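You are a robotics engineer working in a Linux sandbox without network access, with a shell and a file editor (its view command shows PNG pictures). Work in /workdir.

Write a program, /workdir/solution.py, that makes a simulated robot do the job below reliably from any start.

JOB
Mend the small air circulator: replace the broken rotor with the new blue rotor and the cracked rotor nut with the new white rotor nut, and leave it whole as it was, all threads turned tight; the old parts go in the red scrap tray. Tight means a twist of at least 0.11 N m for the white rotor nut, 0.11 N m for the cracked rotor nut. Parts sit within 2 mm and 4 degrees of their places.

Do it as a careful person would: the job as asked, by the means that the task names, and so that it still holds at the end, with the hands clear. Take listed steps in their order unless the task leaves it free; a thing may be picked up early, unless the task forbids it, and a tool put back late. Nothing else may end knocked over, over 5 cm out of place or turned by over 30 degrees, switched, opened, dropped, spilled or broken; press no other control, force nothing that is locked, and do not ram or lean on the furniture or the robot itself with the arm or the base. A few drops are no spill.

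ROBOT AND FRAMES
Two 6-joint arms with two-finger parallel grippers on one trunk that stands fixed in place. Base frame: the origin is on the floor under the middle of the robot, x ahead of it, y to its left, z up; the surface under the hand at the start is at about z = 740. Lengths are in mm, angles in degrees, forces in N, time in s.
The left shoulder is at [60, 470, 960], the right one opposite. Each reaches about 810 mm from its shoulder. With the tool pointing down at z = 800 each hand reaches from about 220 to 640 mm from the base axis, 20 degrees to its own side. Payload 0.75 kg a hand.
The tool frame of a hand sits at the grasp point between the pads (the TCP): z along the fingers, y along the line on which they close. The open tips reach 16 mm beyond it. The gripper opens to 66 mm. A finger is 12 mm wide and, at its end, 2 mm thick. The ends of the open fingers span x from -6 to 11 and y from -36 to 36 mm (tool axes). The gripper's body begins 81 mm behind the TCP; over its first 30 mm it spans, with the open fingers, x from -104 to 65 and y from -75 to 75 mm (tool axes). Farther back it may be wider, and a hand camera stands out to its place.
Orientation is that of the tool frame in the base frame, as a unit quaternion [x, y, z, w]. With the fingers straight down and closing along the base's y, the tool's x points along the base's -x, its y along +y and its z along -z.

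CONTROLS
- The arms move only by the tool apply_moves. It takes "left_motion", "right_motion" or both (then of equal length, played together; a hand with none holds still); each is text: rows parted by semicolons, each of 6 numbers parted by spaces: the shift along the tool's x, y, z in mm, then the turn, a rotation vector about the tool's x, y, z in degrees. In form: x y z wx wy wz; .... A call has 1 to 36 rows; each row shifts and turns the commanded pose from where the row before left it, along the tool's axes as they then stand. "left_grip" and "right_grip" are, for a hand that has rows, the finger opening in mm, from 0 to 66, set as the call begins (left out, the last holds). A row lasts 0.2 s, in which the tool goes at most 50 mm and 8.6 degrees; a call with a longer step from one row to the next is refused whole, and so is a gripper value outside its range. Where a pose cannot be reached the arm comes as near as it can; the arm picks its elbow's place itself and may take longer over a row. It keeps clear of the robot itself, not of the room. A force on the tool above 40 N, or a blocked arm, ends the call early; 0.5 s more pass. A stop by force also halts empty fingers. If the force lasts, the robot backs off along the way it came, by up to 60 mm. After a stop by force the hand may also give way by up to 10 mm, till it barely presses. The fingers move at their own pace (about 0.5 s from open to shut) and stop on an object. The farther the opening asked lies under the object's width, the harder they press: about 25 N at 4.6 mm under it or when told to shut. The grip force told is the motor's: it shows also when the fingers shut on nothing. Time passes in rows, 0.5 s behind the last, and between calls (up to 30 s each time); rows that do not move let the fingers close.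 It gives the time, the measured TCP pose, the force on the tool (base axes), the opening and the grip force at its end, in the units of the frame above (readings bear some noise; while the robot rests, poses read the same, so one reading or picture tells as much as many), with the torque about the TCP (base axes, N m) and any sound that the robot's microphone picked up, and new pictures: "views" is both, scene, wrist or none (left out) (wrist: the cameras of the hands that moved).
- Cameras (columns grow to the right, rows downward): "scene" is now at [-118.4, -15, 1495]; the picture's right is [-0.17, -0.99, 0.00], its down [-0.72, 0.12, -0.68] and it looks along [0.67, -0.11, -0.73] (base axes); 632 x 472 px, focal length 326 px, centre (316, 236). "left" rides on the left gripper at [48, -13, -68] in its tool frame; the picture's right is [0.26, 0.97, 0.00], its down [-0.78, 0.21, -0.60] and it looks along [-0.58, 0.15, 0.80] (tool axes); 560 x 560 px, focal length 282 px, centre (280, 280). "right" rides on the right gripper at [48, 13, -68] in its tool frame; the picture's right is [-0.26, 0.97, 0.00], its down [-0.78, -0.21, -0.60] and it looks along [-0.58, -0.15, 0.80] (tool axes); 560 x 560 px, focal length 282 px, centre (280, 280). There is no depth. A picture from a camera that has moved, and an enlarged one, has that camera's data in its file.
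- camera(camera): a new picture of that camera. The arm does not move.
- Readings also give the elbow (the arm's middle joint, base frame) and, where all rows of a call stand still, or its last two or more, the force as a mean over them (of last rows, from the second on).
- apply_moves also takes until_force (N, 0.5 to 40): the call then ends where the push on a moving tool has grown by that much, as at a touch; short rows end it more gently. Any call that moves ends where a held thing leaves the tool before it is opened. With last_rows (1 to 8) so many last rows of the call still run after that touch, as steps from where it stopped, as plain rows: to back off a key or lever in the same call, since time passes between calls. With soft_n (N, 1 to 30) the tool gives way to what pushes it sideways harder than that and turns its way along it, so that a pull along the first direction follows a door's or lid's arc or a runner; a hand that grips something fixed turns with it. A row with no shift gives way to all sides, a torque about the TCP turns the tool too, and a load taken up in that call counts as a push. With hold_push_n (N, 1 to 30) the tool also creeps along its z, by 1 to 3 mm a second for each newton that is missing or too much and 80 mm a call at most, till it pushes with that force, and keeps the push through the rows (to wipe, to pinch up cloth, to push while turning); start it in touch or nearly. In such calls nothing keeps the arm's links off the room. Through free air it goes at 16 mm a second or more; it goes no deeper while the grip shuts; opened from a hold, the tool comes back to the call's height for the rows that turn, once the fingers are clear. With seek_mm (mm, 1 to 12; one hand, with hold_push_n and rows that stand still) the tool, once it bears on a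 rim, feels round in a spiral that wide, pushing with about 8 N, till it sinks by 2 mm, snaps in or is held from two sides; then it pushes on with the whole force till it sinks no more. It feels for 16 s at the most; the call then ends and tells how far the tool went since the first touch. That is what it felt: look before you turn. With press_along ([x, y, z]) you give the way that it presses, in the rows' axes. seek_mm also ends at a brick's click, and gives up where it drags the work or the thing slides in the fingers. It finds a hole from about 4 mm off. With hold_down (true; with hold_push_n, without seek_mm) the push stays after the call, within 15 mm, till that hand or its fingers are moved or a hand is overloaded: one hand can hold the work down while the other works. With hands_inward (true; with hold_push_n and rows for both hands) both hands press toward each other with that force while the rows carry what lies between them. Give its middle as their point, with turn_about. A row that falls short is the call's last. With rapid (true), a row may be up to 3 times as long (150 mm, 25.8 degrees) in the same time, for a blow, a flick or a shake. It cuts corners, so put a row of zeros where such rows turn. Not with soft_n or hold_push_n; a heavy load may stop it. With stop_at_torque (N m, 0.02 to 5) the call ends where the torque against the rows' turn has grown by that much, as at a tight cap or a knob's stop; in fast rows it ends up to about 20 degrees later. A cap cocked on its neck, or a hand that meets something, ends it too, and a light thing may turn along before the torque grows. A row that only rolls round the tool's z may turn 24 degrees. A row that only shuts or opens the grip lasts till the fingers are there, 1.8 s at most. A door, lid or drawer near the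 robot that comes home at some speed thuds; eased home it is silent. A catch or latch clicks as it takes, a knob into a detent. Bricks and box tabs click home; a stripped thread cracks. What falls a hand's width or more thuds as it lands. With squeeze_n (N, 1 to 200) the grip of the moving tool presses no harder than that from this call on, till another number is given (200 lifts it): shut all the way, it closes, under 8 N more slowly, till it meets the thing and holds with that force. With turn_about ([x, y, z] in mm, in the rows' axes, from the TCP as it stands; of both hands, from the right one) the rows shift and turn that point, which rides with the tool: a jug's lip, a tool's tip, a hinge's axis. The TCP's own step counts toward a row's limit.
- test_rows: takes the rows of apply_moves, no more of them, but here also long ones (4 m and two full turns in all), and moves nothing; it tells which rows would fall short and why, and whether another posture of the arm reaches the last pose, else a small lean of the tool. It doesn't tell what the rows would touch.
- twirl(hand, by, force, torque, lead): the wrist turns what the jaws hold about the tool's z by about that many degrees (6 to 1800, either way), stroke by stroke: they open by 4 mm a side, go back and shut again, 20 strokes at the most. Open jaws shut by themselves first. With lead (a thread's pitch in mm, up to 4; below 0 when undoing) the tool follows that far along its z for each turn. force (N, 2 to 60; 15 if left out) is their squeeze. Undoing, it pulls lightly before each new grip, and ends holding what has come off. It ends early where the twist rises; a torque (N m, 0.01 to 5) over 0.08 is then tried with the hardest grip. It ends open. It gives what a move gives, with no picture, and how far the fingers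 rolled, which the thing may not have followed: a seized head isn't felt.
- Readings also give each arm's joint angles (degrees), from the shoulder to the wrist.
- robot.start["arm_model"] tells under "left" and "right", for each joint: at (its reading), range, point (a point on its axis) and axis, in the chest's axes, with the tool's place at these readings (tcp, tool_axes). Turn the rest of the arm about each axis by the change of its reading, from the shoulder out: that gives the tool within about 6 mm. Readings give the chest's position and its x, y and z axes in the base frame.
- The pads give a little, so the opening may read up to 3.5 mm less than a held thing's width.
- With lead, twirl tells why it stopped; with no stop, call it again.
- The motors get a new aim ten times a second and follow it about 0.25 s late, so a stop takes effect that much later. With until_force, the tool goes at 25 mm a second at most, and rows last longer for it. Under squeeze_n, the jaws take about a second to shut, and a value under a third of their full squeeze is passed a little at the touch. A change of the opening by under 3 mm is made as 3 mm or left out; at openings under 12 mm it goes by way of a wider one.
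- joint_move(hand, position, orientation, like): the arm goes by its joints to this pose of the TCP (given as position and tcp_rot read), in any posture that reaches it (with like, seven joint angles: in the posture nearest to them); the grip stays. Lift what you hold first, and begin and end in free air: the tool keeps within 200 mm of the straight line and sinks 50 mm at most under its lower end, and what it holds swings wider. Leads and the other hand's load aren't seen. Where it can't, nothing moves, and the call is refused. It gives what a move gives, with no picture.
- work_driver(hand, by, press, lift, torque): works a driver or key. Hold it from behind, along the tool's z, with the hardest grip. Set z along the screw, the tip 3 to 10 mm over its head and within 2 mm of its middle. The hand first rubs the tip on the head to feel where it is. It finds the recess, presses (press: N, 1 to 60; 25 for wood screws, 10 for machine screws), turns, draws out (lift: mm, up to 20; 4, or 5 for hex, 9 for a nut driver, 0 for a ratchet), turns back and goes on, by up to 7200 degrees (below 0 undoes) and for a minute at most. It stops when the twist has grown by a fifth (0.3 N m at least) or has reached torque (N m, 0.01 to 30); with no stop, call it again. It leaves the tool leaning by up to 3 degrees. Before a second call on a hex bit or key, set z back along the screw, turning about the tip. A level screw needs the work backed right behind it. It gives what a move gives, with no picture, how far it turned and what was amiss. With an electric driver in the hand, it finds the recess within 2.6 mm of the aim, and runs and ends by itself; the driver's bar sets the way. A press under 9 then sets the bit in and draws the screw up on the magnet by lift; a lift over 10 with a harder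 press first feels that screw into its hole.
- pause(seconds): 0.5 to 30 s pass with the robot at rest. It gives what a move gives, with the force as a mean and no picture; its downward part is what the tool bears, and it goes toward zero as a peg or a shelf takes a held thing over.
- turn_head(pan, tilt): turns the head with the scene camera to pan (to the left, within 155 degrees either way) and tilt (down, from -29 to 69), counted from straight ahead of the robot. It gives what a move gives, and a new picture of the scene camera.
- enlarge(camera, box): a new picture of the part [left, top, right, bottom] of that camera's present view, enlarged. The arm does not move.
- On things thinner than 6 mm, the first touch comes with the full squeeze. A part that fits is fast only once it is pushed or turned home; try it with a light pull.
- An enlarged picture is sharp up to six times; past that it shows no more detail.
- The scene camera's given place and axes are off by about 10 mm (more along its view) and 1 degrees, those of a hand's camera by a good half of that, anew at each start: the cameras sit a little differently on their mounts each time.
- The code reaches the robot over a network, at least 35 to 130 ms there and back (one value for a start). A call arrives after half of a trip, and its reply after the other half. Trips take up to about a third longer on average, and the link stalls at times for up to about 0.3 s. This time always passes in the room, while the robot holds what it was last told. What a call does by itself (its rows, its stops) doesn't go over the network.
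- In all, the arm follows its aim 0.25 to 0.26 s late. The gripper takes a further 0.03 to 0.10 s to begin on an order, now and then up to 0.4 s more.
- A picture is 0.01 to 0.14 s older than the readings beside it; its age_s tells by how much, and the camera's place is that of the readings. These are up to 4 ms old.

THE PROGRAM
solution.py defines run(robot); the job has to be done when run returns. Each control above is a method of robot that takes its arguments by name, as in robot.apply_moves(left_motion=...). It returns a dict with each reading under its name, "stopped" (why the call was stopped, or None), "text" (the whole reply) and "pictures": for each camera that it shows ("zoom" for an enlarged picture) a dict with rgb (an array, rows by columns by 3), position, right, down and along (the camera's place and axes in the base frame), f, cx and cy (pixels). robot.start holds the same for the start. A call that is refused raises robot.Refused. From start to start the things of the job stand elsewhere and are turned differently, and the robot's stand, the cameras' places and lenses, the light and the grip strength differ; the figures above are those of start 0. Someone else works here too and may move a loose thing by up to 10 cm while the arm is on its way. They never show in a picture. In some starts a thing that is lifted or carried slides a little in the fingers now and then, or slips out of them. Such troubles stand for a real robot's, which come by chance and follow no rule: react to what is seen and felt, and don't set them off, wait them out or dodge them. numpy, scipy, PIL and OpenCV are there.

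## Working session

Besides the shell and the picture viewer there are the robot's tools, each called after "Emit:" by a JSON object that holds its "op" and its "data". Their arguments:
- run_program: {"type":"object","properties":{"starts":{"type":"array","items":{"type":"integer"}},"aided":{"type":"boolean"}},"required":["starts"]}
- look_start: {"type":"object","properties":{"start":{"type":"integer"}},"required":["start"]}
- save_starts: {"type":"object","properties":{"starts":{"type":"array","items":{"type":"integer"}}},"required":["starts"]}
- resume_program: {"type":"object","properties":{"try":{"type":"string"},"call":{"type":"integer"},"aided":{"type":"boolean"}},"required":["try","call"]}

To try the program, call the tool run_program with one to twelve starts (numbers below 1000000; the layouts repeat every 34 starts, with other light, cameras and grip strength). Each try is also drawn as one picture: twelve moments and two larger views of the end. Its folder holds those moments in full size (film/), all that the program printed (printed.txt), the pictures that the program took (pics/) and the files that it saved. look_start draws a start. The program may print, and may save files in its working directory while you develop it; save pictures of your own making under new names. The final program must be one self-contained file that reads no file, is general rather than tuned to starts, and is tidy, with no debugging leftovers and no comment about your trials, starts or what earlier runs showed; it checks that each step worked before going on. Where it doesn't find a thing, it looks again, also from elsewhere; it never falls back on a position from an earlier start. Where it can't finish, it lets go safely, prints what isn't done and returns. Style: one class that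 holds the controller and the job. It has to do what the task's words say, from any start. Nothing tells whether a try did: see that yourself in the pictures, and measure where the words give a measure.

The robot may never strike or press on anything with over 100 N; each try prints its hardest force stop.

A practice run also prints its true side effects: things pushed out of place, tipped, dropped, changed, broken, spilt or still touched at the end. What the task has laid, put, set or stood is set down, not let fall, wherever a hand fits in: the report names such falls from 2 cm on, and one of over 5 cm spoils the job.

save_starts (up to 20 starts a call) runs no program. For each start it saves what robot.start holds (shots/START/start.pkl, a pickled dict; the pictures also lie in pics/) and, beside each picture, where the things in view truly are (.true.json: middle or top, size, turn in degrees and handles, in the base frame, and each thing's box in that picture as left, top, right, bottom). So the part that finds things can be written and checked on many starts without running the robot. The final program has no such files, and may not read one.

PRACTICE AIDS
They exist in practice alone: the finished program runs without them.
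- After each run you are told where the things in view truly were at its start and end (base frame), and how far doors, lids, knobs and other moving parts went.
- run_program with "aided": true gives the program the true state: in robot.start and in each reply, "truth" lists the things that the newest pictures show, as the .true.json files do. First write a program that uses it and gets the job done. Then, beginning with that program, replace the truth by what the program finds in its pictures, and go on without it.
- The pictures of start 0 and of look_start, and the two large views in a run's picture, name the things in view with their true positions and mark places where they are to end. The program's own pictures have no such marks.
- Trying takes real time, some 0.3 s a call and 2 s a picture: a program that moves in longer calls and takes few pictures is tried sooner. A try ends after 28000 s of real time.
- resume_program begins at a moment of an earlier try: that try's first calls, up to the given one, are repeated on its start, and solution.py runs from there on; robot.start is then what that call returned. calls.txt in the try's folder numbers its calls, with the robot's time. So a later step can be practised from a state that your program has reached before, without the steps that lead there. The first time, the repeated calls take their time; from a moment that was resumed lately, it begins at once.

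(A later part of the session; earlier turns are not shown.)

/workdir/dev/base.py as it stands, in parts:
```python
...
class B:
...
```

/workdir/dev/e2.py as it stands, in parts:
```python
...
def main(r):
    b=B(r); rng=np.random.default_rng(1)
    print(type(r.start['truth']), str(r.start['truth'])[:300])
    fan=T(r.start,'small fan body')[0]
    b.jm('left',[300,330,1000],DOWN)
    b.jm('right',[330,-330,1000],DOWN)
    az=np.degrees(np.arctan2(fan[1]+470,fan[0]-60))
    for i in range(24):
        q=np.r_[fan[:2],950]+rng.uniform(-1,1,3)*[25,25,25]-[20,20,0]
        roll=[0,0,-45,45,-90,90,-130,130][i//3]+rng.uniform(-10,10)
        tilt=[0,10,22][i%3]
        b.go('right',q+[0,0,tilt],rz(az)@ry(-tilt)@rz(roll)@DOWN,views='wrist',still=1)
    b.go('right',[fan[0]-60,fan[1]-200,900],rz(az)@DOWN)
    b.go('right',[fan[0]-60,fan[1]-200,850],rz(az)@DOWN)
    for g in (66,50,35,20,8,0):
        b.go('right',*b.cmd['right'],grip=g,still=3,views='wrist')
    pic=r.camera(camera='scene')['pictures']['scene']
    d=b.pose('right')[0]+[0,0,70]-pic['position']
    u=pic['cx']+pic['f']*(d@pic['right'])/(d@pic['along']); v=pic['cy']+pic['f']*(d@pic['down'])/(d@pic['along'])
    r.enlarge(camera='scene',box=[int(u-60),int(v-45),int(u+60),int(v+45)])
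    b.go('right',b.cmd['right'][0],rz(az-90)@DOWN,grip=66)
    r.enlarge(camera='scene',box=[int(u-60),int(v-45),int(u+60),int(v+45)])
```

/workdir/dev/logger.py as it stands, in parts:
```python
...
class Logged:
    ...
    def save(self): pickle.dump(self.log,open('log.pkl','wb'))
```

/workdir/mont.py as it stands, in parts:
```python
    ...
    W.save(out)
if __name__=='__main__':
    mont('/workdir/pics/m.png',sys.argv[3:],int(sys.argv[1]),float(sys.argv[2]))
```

View /workdir/pics/m0.png

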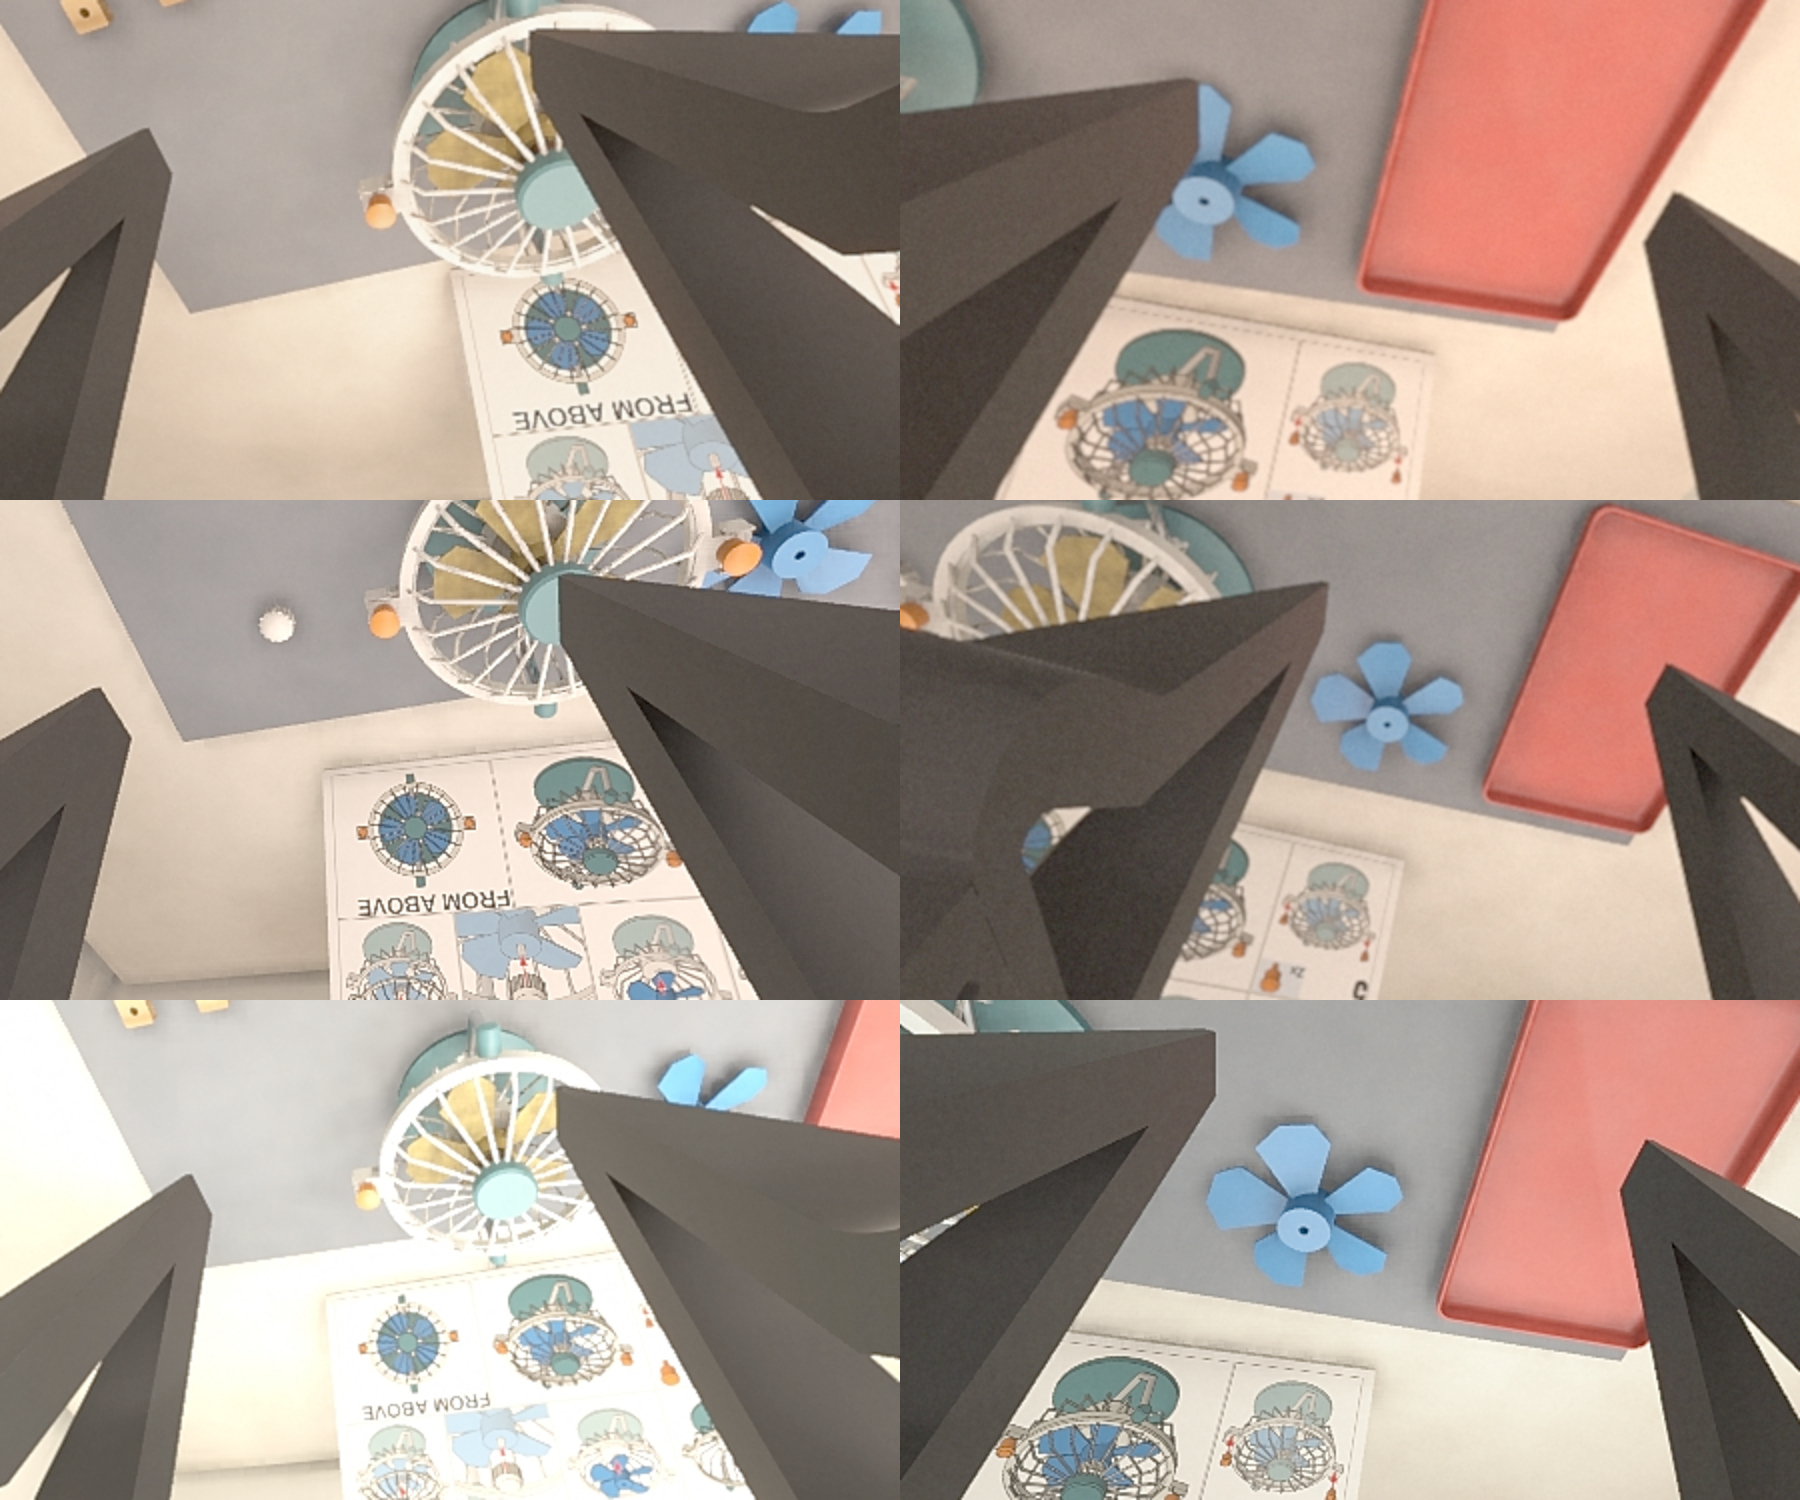

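```bash
cd /workdir; cat > dev/vis0.py <<'EOF'
import numpy as np, cv2, pickle, json, glob
from scipy.spatial.transform import Rotation as Rot
from scipy import ndimage as ndi
from PIL import Image
np.set_printoptions(precision=2,suppress=True,linewidth=200)
def frame(p=(0,0,0),R=np.eye(3)):
    T=np.eye(4);T[:3,:3]=R;T[:3,3]=p;return T
def nudge(x): return frame(x[:3],Rot.from_rotvec(np.radians(x[3:6])).as_matrix())
def unnudge(T): return np.r_[T[:3,3],Rot.from_matrix(T[:3,:3]).as_rotvec(degrees=True)]
def carry(T,P): return np.asarray(P)@T[:3,:3].T+T[:3,3]
inv=np.linalg.inv
def campose(p): return frame(p['position'],Rot.from_matrix(np.array([p['right'],p['down'],p['along']]).T).as_matrix())
def proj(pic,Pc): return Pc[...,:2]/Pc[...,2:]*pic['f']+[pic['cx'],pic['cy']]
def nominal(h):
    s=1 if h=='right' else -1
    return frame([47.7,s*13.5,-68.4],Rot.from_euler('ZYX',[90+s*14.87,0,-36.62],degrees=True).as_matrix())
def sample(img,uv):
    return cv2.remap(img,(uv[...,0]-.5).astype(np.float32),(uv[...,1]-.5).astype(np.float32),cv2.INTER_LINEAR,borderMode=cv2.BORDER_REPLICATE)
def load_run(d):
    """list of (index, call name, args, reply, tag, camera, picture)"""
    L=pickle.load(open(d+'/log.pkl','rb')); out=[]
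    files={}
    for f in sorted(glob.glob(d+'/pics/*.png')):
        j=json.load(open(f[:-4]+'.json')); files.setdefault((f[:-4].split('_')[-1],tuple(j['position']),j['f'],j['cx'],j['cy'],j.get('age_s')),[]).append(f)
    last=None
    for i,(n,k,r,tag) in enumerate(L):
        if 'right_position' in r: last=r
        for c,p in (r.get('pictures') or {}).items():
            f=files[(c,tuple(float(v) for v in p['position']),p['f'],p['cx'],p['cy'],p.get('age_s'))].pop(0)
            p=dict(p);p['file']=f;p['read']=last;p['call']=i;p['cam']=k.get('camera',c) if c=='zoom' else c;p['tag']=tag
            out.append(p)
    return out
def rgb(p): return p['rgb'] if 'rgb' in p else np.array(Image.open(p['file']).convert('RGB'))
EOF
cat > dev/fing.py <<'EOF'
from vis0 import *
from scipy.optimize import least_squares
def finger_lines(img):
    """corner points and edge points of both fingers from the dark mask (dev only)"""
    g=cv2.GaussianBlur(img.astype(np.float32),(0,0),0.8).max(2)
    board=np.median(g[20:150,150:400]); out={}
    m=(g<0.55*board).astype(np.uint8); m=cv2.morphologyEx(m,cv2.MORPH_OPEN,np.ones((5,5),np.uint8))
    n,lab=cv2.connectedComponents(m)
    return m,lab,g
pics=[]
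for i in range(34):
    d=pickle.load(open(f'shots/{i}/start.pkl','rb'))
    for h in ('right','left'): pics.append((f's{i}{h}',h,66.,d['pictures'][h]))
for s in (0,1,3,5):
    for p in load_run(f'runs/005_start{s}'):
        if p['cam']=='right' and 29<=p['call']<=32: pics.append((f's{s}right','right',p['read']['right_finger_gap'],p))
# initial finger model (finger on +y side, y measured from the pad face): tip corners A (x+), B (x-), outer corner, direction points
def lines(g):
    A=np.array([g[0],g[1],g[2]]);Bc=np.array([g[3],g[4],g[5]]);C=np.array([g[6],g[7],g[8]])
    return [(C,np.array([g[9],g[10],-10.])),(A,Bc),(Bc,np.array([g[11],g[12],-30.]))]
g0=np.array([6,0,16, -6,0,16, 6,2,16, 11,12, -15,0.])
def model(g,gap):
    P=[];Tn=[]
    for s in (1,-1):
        for k,(a,b) in enumerate(lines(g)):
            t=np.linspace(*[(0.1,0.95),(0.2,0.8),(0.08,1)][k],[20,8,30][k])[:,None]
            P.append((a+(b-a)*t+[0,gap/2,0])*[1,s,1]);Tn.append(np.tile((b-a)*[1,s,1]*s*[-1,1,1][k],(len(t),1)))
    return np.vstack(P),np.vstack(Tn)
def pr(pic,h,x,P): return proj(pic,carry(inv(nudge(np.r_[x[:3],0,0,0])@nominal(h)@nudge(np.r_[0,0,0,x[3:]])),P))
def edges(gray,pic,h,x,g,gap,r):
    P,Tn=model(g,gap);u=pr(pic,h,x,P);t=pr(pic,h,x,P+Tn*.01)-u;t/=np.linalg.norm(t,axis=1)[:,None];n=np.c_[-t[:,1],t[:,0]]
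    s=np.arange(-r-2,r+2.01,.5);prof=sample(gray,u[:,None]+n[:,None]*s[None,:,None])
    lg=np.log(prof+8);d=lg[:,6:]-lg[:,:-6];k=np.clip(d.argmax(1),3,d.shape[1]-4)+3
    dd=np.gradient(prof,axis=1);idx=k[:,None]+np.arange(-4,5);w=np.maximum(np.take_along_axis(dd,idx,1),0)**2+1e-6
    e=(w*s[idx]).sum(1)/w.sum(1)
    ok=(d.max(1)>.35)&(u>3).all(1)&(u<557).all(1)
    return u+n*e[:,None],n,ok
if __name__=='__main__':
    X={};G={}
    g=g0.copy()
    for j,(key,h,gap,p) in enumerate(pics): G[j]=cv2.GaussianBlur(rgb(p).astype(np.float32).mean(2),(0,0),.6);X[key]=np.zeros(6)
    keys=list(X)
    for it,r in enumerate([45,30,20,12,8,5,3,3]):
        E=[edges(G[j],p,h,X[key],g,gap,r) for j,(key,h,gap,p) in enumerate(pics)]
        def res(v):
            gg=v[:13];o=[]
            for (key,h,gap,p),(e,n,ok) in zip(pics,E):
                k=keys.index(key);o.append((((pr(p,h,v[13+6*k:19+6*k],model(gg,gap)[0])-e)*n).sum(1)*ok))
            return o
        v=np.r_[g,np.concatenate([X[k] for k in keys])]
        sig=np.r_[[3,.01,.01,3,.01,3,3,1,.01,10,10,10,.01] if it>0 else [.01]*9+[10,10,10,.01],np.tile([5,5,5,.6,.6,.6],len(keys))];v0=np.r_[g0,np.zeros(6*len(keys))]
        for gn in range(4):
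            r0=np.concatenate(res(v));J=np.zeros((len(r0),len(v)));own=np.repeat([keys.index(p[0]) for p in pics],116)
            for k in range(13): w=v.copy();w[k]+=1e-3;J[:,k]=(np.concatenate(res(w))-r0)/1e-3
            for k in range(6): w=v.copy();w[13+k::6]+=1e-3;J[np.arange(len(r0)),13+6*own+k]=(np.concatenate(res(w))-r0)/1e-3
            sc=max(r/8,.4);W=1/(1+(r0/sc)**2)/sc**2/3
            v-=np.linalg.solve(J.T@(J*W[:,None])+np.diag(sig**-2),J.T@(W*r0)+(v-v0)/sig**2)
        g=v[:13];X={k:v[13+6*i:19+6*i] for i,k in enumerate(keys)}
        R=res(v);print(r,g,np.median(np.abs(r0)),np.sort([np.percentile(np.abs(a),80) for a in R])[-6:])
    A=np.array(list(X.values()));print(A.mean(0),A.std(0),np.abs(A).max(0));print({k:X[k] for k in ['s0right','s1right','s3right','s5right']})
    pickle.dump((g,X),open('dev/fing.pkl','wb'))
    print(np.median(np.array(R),0))
EOF
python3 dev/fing.py
```

```text
45 [  6.    -0.    16.    -6.     0.    16.     6.     2.    16.    12.16   9.27 -12.84   0.  ] 1.4252223034034448 [28.34 30.64 31.48 33.22 36.11 37.78]
30 [  6.85  -0.    16.    -1.87  -0.    15.98   8.31   0.59  16.    14.63   8.64 -10.11   0.01] 0.5861511692162013 [12.21 13.55 15.7  16.2  19.2  20.8 ]
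20 [ 6.01 -0.   16.   -1.78 -0.   16.33  8.51  0.29 16.   14.72  8.61 -9.94  0.01] 0.45368475642605893 [ 6.45  8.86  9.07  9.88 10.37 10.58]
12 [ 6.36 -0.   16.   -1.87 -0.   16.29  8.52  0.07 16.   14.66  8.55 -9.99  0.01] 0.30814135504773693 [4.72 7.54 7.61 7.67 7.79 8.06]
8 [ 6.14 -0.   16.   -1.94 -0.   16.19  8.31  0.52 16.   14.51  8.82 -9.98  0.02] 0.21800452262565778 [4.47 5.53 5.69 5.84 6.35 7.63]
5 [ 5.58 -0.   16.   -2.   -0.   16.14  8.04  1.26 16.   14.36  9.19 -9.96  0.02] 0.15118654734688486 [2.6  2.71 2.76 3.24 3.39 3.82]
3 [ 6.35 -0.01 16.   -2.07 -0.   16.12  7.84  1.75 16.   14.23  9.43 -9.99  0.02] 0.12236362516163654 [2.02 2.06 2.18 2.35 2.38 2.51]
3 [ 6.05 -0.01 16.   -2.07 -0.   16.09  7.82  1.82 16.   14.2   9.53 -9.97  0.02] 0.12091627570349404 [2.1  2.16 2.24 2.29 2.38 2.52]
[-0.27 -0.22 -0.86  0.32 -0.06  0.04] [4.04 5.66 6.72 0.56 1.47 0.55] [10.62 11.77 16.73  1.49  2.81  1.87]
{'s0right': array([ 5.08, -6.76, -3.62,  1.49,  1.12,  0.17]), 's1right': array([-4.91, -4.94,  8.85,  0.16,  0.79,  0.67]), 's3right': array([-2.38, -7.53,  5.82,  0.57,  1.26,  0.21]), 's5right': array([ -2.87, -10.5 ,   1.49,   0.57,   0.77,   0.78])}
[ 0.06  0.    0.02  0.    0.   -0.05  0.   -0.02  0.   -0.02  0.    0.    0.01 -0.   -0.    0.01  0.02  0.    0.    0.   -0.06 -0.08 -0.08 -0.05 -0.02 -0.02 -0.04 -0.09  0.   -0.01  0.   -0.02  0.
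 -0.   -0.02  0.    0.    0.    0.    0.    0.01  0.    0.03  0.05  0.04  0.05  0.02  0.03  0.04  0.02  0.02  0.04  0.01  0.    0.04  0.    0.    0.    0.   -0.03 -0.02 -0.01  0.   -0.01  0.   -0.
  0.   -0.01  0.01  0.01 -0.   -0.    0.01  0.01  0.   -0.    0.04  0.   -0.03 -0.02 -0.02 -0.06  0.   -0.01 -0.02 -0.01 -0.03 -0.01 -0.04 -0.01 -0.02 -0.02 -0.02 -0.02  0.    0.   -0.02  0.    0.01
  0.05  0.03  0.    0.04  0.05  0.04  0.04  0.03  0.    0.01  0.    0.    0.    0.    0.    0.    0.  ]
```

```bash
cd /workdir; cat > dev/t.py <<'EOF'
from fing import *
g,X=pickle.load(open('dev/fing.pkl','rb'))
W=Image.new('RGB',(1800,1200))
for k,j in enumerate([4,30,64,65,76,78]):
    key,h,gap,p=pics[j];im=rgb(p);im=(255*(im/255)**.55).astype(np.uint8)
    u=pr(p,h,X[key],model(g,gap)[0]);c=(u[20]+u[78])/2
    x0,y0=int(c[0]-150),int(c[1]-60)
    im=cv2.resize(im[y0:y0+133,x0:x0+300],None,fx=3,fy=3,interpolation=cv2.INTER_CUBIC)
    for a in u: cv2.circle(im,(int((a[0]-x0)*3),int((a[1]-y0)*3)),1,(0,255,0),-1)
    W.paste(Image.fromarray(im),(900*(k%2),400*(k//2)))
W.save('pics/m0.png')
EOF
python3 dev/t.py
```

```text
(no output)
```

View /workdir/pics/m0.png

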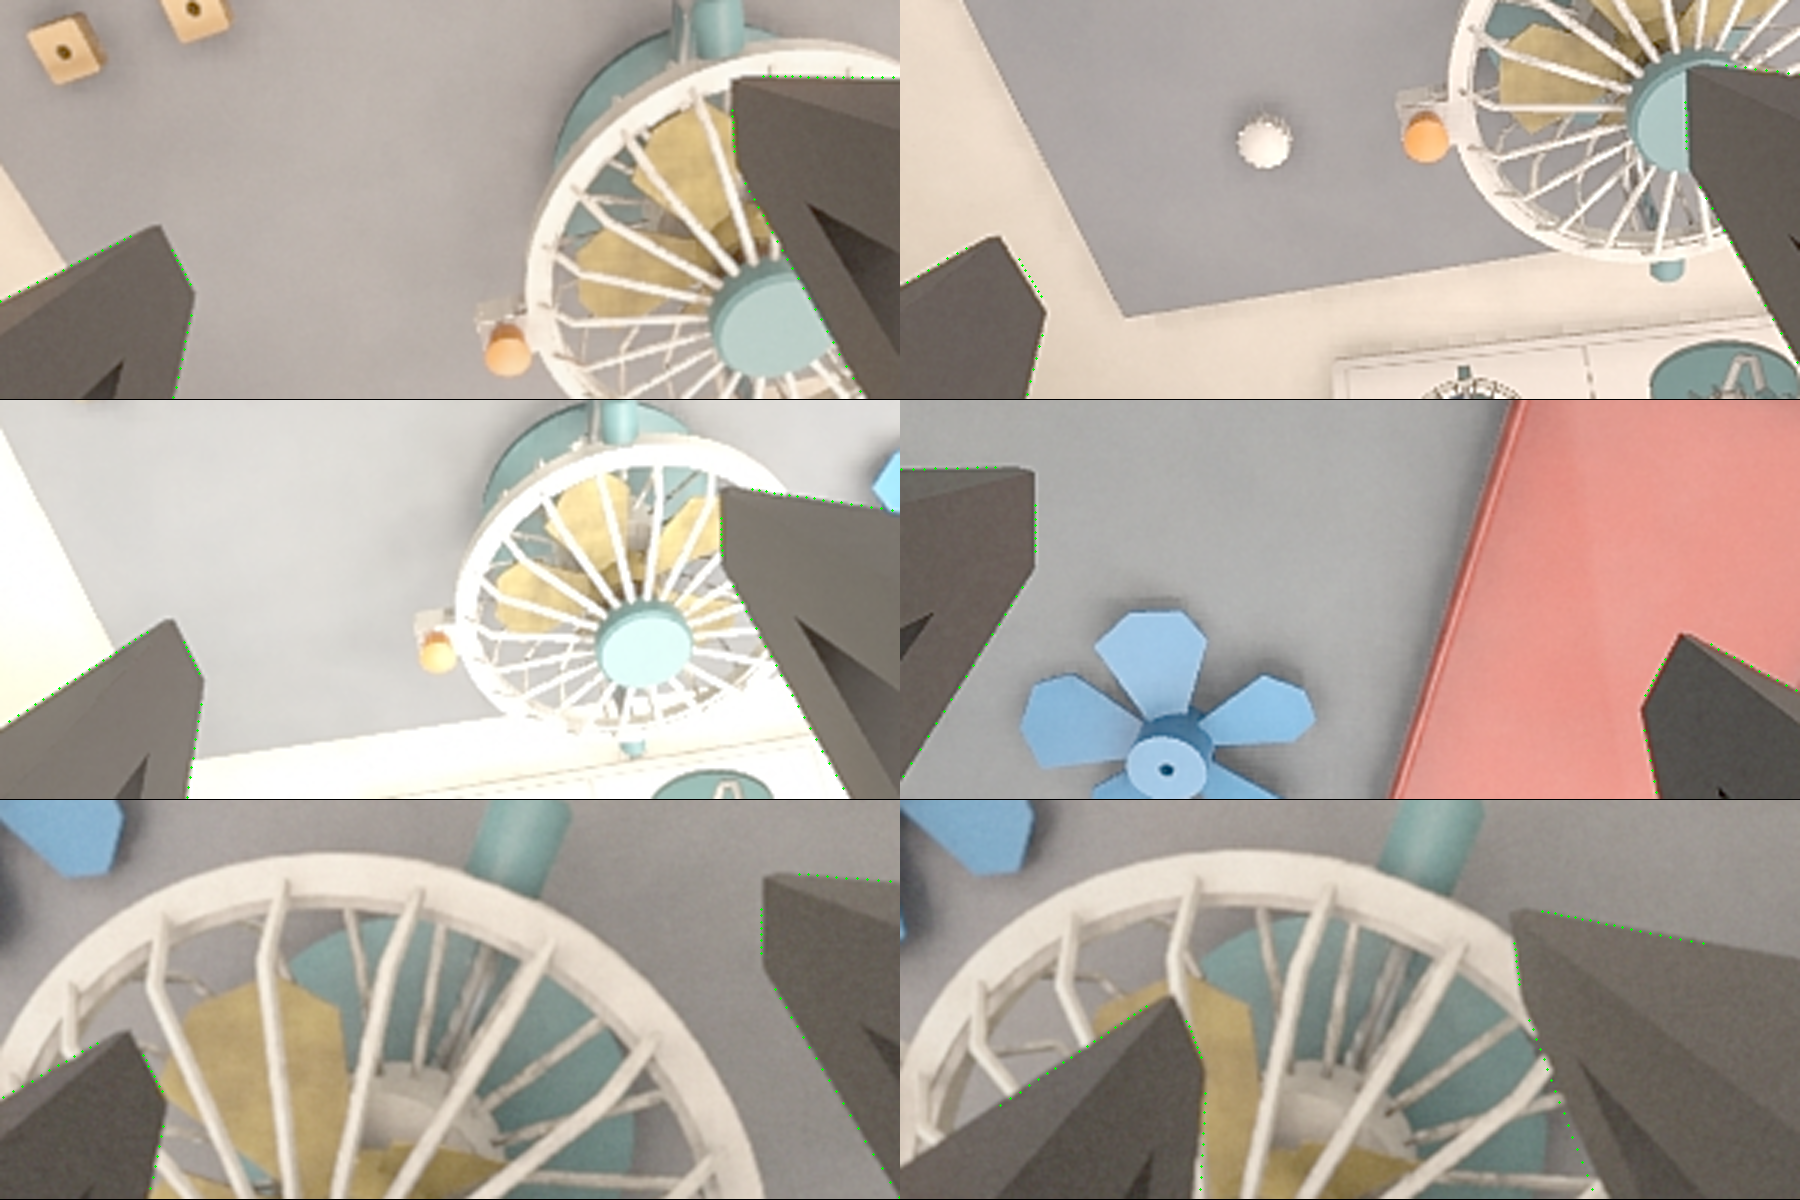

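```bash
cd /workdir; cat > dev/fan0.py <<'EOF'
from vis0 import *
import sys
CH={'white':(1/3,1/3,1/3),'orange':(1,0,-1),'teal':(-1,1,0),'blue':(-1,0,1),'dark':(-1/3,-1/3,-1/3),'red':(1,-1,0)}
def chans(im):
    im=cv2.GaussianBlur(im.astype(np.float32),(0,0),.6)
    sub=im[::4,::4].reshape(-1,3);l=sub.mean(1);sat=(sub.max(1)-sub.min(1))/(l+1)
    k=(sat<np.percentile(sat[l>70],30))&(l>70)&(l<200);g=np.median(sub[k],0);im=im/g
    return {k:im@np.array(v,np.float32) for k,v in CH.items()}
def ring(c,r,z,n=48):
    a=np.arange(n)*2*np.pi/n;e=np.c_[np.cos(a),np.sin(a),0*a]
    return e*r+[c[0],c[1],z],np.c_[-e[:,1],e[:,0],0*a],e
names=['rimr','rimz','pinr','pinz','piny','hubr','hubz','hx','hy1','hy2','hr','hz','bx0','bx1','by0','bz','hubr2','hubz2']
g0=np.array([82,851,8.5,865,92,20,883,-130,-190,-240,3,761,-185,145,-310,749,18,885.])
sg=np.array([1,3,.5,1,.01,2,2,10,10,10,1,1,1,1,1,.01,2,.3])
def model(g,cam):
    G=dict(zip(names,g));F=[]
    def add(ch,P,T,O,keep=None):
        if keep is not None:
            v=cam[:3,3]-P;v[:,2]=0;v/=np.linalg.norm(v,axis=1)[:,None];k=((v*O).sum(1)*keep>0.15)
        else:k=np.ones(len(P),bool)
        F.append((ch,P,T,O,k))
    add('white',*ring((0,0),G['rimr'],G['rimz'],120))
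    for s in (1,-1): add('orange',*ring((0,s*G['piny']),G['pinr'],G['pinz'],24),keep=-1)
    add('teal',*ring((0,0),G['hubr2'],G['hubz2'],48),keep=-1)
    for y in (G['hy1'],G['hy2']): add('dark',*ring((G['hx'],y),G['hr'],G['hz'],12))
    t=np.linspace(-300,430,60);o=np.ones((60,1))
    add('dark',np.c_[G['bx1']*o,t,G['bz']*o],o*[0,1,0],o*[1,0,0])
    t=np.linspace(-175,135,30);o=np.ones((30,1))
    add('dark',np.c_[t,G['by0']*o,G['bz']*o],o*[1,0,0],o*[0,-1,0])
    return F
def spot(img,pic,cam,c,r,search):
    Pc=carry(inv(cam),c);u=proj(pic,Pc);rp=r*pic['f']/Pc[2]
    if Pc[2]<20 or u.min()<10 or u.max()>550:return None
    R=cv2.GaussianBlur(img,(0,0),rp*.6)-cv2.GaussianBlur(img,(0,0),rp*1.5)
    yy,xx=np.mgrid[:R.shape[0],:R.shape[1]];R=np.where(np.hypot(xx-u[0],yy-u[1])<search,R,-9)
    k=np.unravel_index(R.argmax(),R.shape);return np.array([k[1]+.5,k[0]+.5]),R.max()
def edges(C,pic,cam,F,r):
    out=[];Ti=inv(cam)
    for ch,P,T,O,k in F:
        Pc=carry(Ti,P);u=proj(pic,Pc);t=proj(pic,carry(Ti,P+T*.01))-u;t/=np.linalg.norm(t,axis=1)[:,None];n=np.c_[-t[:,1],t[:,0]]
        n*=np.sign(((proj(pic,carry(Ti,P+O*.01))-u)*n).sum(1))[:,None]
        s=np.arange(-r-3,r+3.01,.5);uv=np.clip(u[:,None]+n[:,None]*s[None,:,None],-9,999);prof=sample(C[ch],uv);lum=sample(C['white'],uv)
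        d=prof[:,:-4]-prof[:,4:];d=d[:,4:-4];j=d.argmax(1)+6
        dd=-np.gradient(prof,axis=1);idx=j[:,None]+np.arange(-3,4);w=np.maximum(np.take_along_axis(dd,idx,1),0)**2+1e-9
        e=(w*s[idx]).sum(1)/w.sum(1)
        ok=k&(d.max(1)>.08)&(u>4).all(1)&(u<556).all(1)&(Pc[:,2]>20)
        if len(P)>12: ok&=lum.min(1)>.5
        out.append((u+n*e[:,None],n,ok))
    return [np.concatenate(a) for a in zip(*out)]
def solve(res,x,sig,sc,x0=None):
    x0=np.zeros(len(x)) if x0 is None else x0
    for i in range(5):
        r=res(x);J=np.array([(res(x+np.eye(len(x))[k]*1e-3)-r)/1e-3 for k in range(len(x))]).T
        W=1/(1+(r/sc)**2)/sc**2/3;H=J.T@(J*W[:,None])+np.diag(1/sig**2)
        x=x-np.linalg.solve(H,J.T@(W*r)+(x-x0)/sig**2)
    return x,H
FAN={0:(470,-235),1:(420,-85),3:(420,-185),5:(470,-135)}
if __name__=='__main__':
  D=[];g=g0.copy()
  for s in FAN:
    for p in load_run(f'runs/005_start{s}'):
        if p['cam']!='right' or p['call']<3 or p['call']>29: continue
        C=chans(rgb(p));cam0=frame([-FAN[s][0],-FAN[s][1],0])@campose(p)
        S=[(c,spot(C[ch],p,cam0,np.array(c,float),r,55)) for ch,c,r in [('orange',(0,92,863),9),('orange',(0,-92,863),9),('teal',(0,0,883),20),('blue',(50,174,770),50)]]
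        S=[(c,a[0]) for c,a in S if a is not None and a[1]>.12]
        if len(S)<2: continue
        x,_=solve(lambda x:(proj(p,carry(inv(cam0@nudge(x)),np.array([c for c,a in S])))-np.array([a for c,a in S])).ravel(),np.zeros(6),np.array([8,8,8,3,3,3.]),4)
        D.append(dict(s=s,p=p,C={k:C[k] for k in ('white','dark','orange','teal')},cam0=cam0,x=x))
  for r in (12,9,6,4,3,2,2):
    Hg=np.diag(1/sg**2);bg=(g-g0)/sg**2;sc=max(.35,r/6)
    for d in D:
        cam=d['cam0']@nudge(d['x']);e,n,ok=edges(d['C'],d['p'],cam,model(g,cam),r)
        def res(x,gg=g,P=None):
            P=np.vstack([f[1] for f in model(gg,cam)]) if P is None else P
            return ((proj(d['p'],carry(inv(d['cam0']@nudge(x)),P[ok]))-e[ok])*n[ok]).sum(1)
        P=np.vstack([f[1] for f in model(g,cam)])
        d['x'],H=solve(lambda x:res(x,P=P),d['x'],np.array([10,10,10,4,4,4.]),sc);r0=res(d['x']);d['q']=(ok.sum(),np.mean(np.abs(r0)<.7));d['H']=H;d['e']=e[ok]
        if d['q'][1]>.6 or (r>6 and np.mean(np.abs(r0)<2)>.5):
            Jx=np.array([(res(d['x']+np.eye(6)[k]*1e-3,P=P)-r0)/1e-3 for k in range(6)]).T;Jg=np.array([(res(d['x'],g+np.eye(len(g))[k]*1e-3)-r0)/1e-3 for k in range(len(g))]).T
            W=1/(1+(r0/sc)**2)/sc**2/3;B=Jg.T@(Jx*W[:,None]);Hg=Hg+Jg.T@(Jg*W[:,None])-B@inv(H)@B.T;bg=bg+Jg.T@(W*r0)
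    g=g-np.linalg.solve(Hg,bg);print(r,dict(zip(names,np.round(g,2).tolist())),np.median([d['q'] for d in D],0))
  for d in D: d.pop('C')
  pickle.dump((g,D),open('dev/fan0.pkl','wb'))
  W=Image.new('RGB',(1680,1120))
  for k,d in enumerate(D[1::16][:6]):
    im=rgb(d['p']).copy();cam=d['cam0']@nudge(d['x'])
    for f in model(g,cam):
        for u in proj(d['p'],carry(inv(cam),f[1][f[4]])):
            if abs(u).max()<2000: cv2.circle(im,(int(u[0]),int(u[1])),1,(0,255,0),-1)
    W.paste(Image.fromarray(im),(560*(k%3),560*(k//3)))
  W.save('pics/m0.png')
EOF
time python3 dev/fan0.py
```

```text
12 {'rimr': 83.7, 'rimz': 862.04, 'pinr': 8.73, 'pinz': 874.82, 'piny': 92.01, 'hubr': 20.0, 'hubz': 883.0, 'hx': -131.35, 'hy1': -193.39, 'hy2': -245.96, 'hr': 2.07, 'hz': 762.05, 'bx0': -185.0, 'bx1': 153.19, 'by0': -316.66, 'bz': 749.0, 'hubr2': 22.48, 'hubz2': 890.16} [176.     0.52]
9 {'rimr': 81.81, 'rimz': 871.88, 'pinr': 8.88, 'pinz': 879.42, 'piny': 92.0, 'hubr': 20.0, 'hubz': 883.0, 'hx': -123.94, 'hy1': -195.63, 'hy2': -250.94, 'hr': 1.24, 'hz': 761.21, 'bx0': -185.0, 'bx1': 167.42, 'by0': -321.46, 'bz': 749.0, 'hubr2': 23.42, 'hubz2': 891.41} [142.5    0.47]
6 {'rimr': 98.24, 'rimz': 849.58, 'pinr': 11.55, 'pinz': 883.96, 'piny': 92.01, 'hubr': 20.0, 'hubz': 883.0, 'hx': -135.62, 'hy1': -199.03, 'hy2': -255.71, 'hr': 0.58, 'hz': 760.68, 'bx0': -185.0, 'bx1': 153.77, 'by0': -324.3, 'bz': 749.0, 'hubr2': 26.22, 'hubz2': 885.5} [132.     0.29]
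4 {'rimr': 100.96, 'rimz': 873.28, 'pinr': 22.35, 'pinz': 889.35, 'piny': 92.0, 'hubr': 20.0, 'hubz': 883.0, 'hx': -125.13, 'hy1': -199.57, 'hy2': -258.65, 'hr': 2.83, 'hz': 761.29, 'bx0': -185.0, 'bx1': 166.35, 'by0': -307.93, 'bz': 749.0, 'hubr2': 49.64, 'hubz2': 889.39} [95.5   0.41]
3 {'rimr': 83.65, 'rimz': 890.3, 'pinr': 10.11, 'pinz': 869.15, 'piny': 92.0, 'hubr': 20.0, 'hubz': 883.0, 'hx': -150.15, 'hy1': -210.0, 'hy2': -277.54, 'hr': 2.56, 'hz': 761.81, 'bx0': -185.0, 'bx1': 177.68, 'by0': -310.0, 'bz': 749.0, 'hubr2': 32.24, 'hubz2': 885.34} [27.    0.41]
2 {'rimr': 80.71, 'rimz': 895.5, 'pinr': 10.82, 'pinz': 865.91, 'piny': 92.0, 'hubr': 20.0, 'hubz': 883.0, 'hx': -163.61, 'hy1': -225.29, 'hy2': -298.8, 'hr': 1.86, 'hz': 762.0, 'bx0': -185.0, 'bx1': 180.45, 'by0': -309.9, 'bz': 749.0, 'hubr2': 32.8, 'hubz2': 885.1} [30.    0.42]
2 {'rimr': 78.18, 'rimz': 898.71, 'pinr': 9.59, 'pinz': 868.21, 'piny': 92.0, 'hubr': 20.0, 'hubz': 883.0, 'hx': -138.96, 'hy1': -190.0, 'hy2': -281.66, 'hr': 3.23, 'hz': 761.6, 'bx0': -185.0, 'bx1': 190.66, 'by0': -309.86, 'bz': 749.0, 'hubr2': 31.17, 'hubz2': 885.19} [34.    0.41]
real	0m17.587s
user	0m16.667s
sys	0m1.019s
```

View /workdir/pics/m0.png

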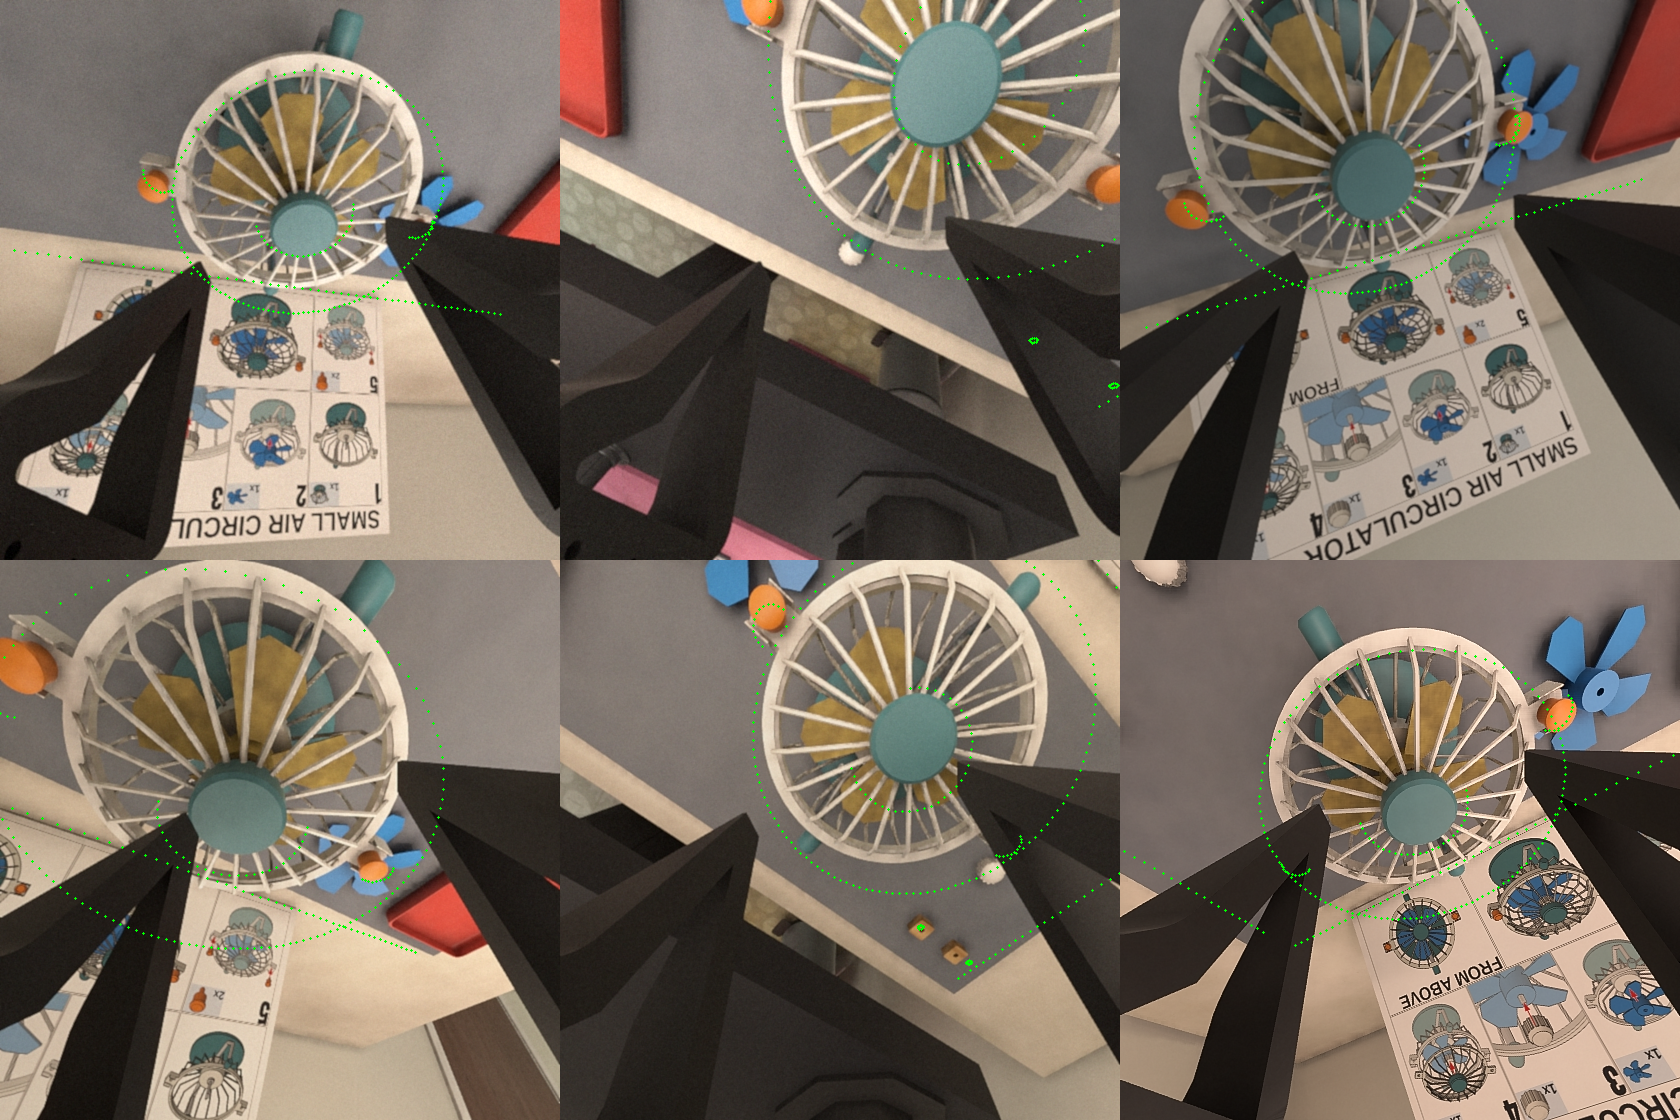

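```bash
cd /workdir; python3 - <<'EOF'
s=open('dev/fan0.py').read()
s=s.replace("""B=Jg.T@(Jx*W[:,None]);Hg=Hg+Jg.T@(Jg*W[:,None])-B@inv(H)@B.T;bg=bg+Jg.T@(W*r0)""","""B=Jg.T@(Jx*W[:,None]);sx=np.array([10,10,10,4,4,4.]);H=Jx.T@(Jx*W[:,None])+np.diag(sx**-2);bx=Jx.T@(W*r0)+d['x']/sx**2;Hg=Hg+Jg.T@(Jg*W[:,None])-B@inv(H)@B.T;bg=bg+Jg.T@(W*r0)-B@inv(H)@bx;d['B']=inv(H)@B.T
        else: d['B']=None""")
s=s.replace("""    g=g-np.linalg.solve(Hg,bg);print""","""    dg=-np.linalg.solve(Hg,bg);g=g+dg
    for d in D:
        if d['B'] is not None: d['x']=d['x']-d['B']@dg
    print""")
s=s.replace("(12,9,6,4,3,2,2)","(12,9,9,6,6,4,4,3,2,2)")
open('dev/fan0.py','w').write(s)
EOF
time python3 dev/fan0.py | tail -4
```

```text
4 {'rimr': 82.09, 'rimz': 854.73, 'pinr': 8.51, 'pinz': 866.4, 'piny': 92.0, 'hubr': 20.0, 'hubz': 883.0, 'hx': -130.03, 'hy1': -185.31, 'hy2': -245.36, 'hr': 2.76, 'hz': 762.01, 'bx0': -185.0, 'bx1': 144.89, 'by0': -309.99, 'bz': 749.0, 'hubr2': 20.85, 'hubz2': 884.66} [183.5    0.92]
3 {'rimr': 82.09, 'rimz': 854.71, 'pinr': 8.5, 'pinz': 866.38, 'piny': 92.0, 'hubr': 20.0, 'hubz': 883.0, 'hx': -130.0, 'hy1': -185.24, 'hy2': -245.29, 'hr': 2.76, 'hz': 762.1, 'bx0': -185.0, 'bx1': 144.88, 'by0': -310.0, 'bz': 749.0, 'hubr2': 20.86, 'hubz2': 884.63} [183.5    0.92]
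2 {'rimr': 82.09, 'rimz': 854.66, 'pinr': 8.5, 'pinz': 866.34, 'piny': 92.0, 'hubr': 20.0, 'hubz': 883.0, 'hx': -129.96, 'hy1': -185.18, 'hy2': -245.22, 'hr': 2.75, 'hz': 762.15, 'bx0': -185.0, 'bx1': 144.84, 'by0': -309.97, 'bz': 749.0, 'hubr2': 20.86, 'hubz2': 884.58} [182.     0.93]
2 {'rimr': 82.09, 'rimz': 854.65, 'pinr': 8.5, 'pinz': 866.34, 'piny': 92.0, 'hubr': 20.0, 'hubz': 883.0, 'hx': -129.95, 'hy1': -185.16, 'hy2': -245.2, 'hr': 2.75, 'hz': 762.17, 'bx0': -185.0, 'bx1': 144.84, 'by0': -309.97, 'bz': 749.0, 'hubr2': 20.87, 'hubz2': 884.57} [181.5    0.93]
real	0m22.923s
user	0m22.146s
sys	0m0.874s
```

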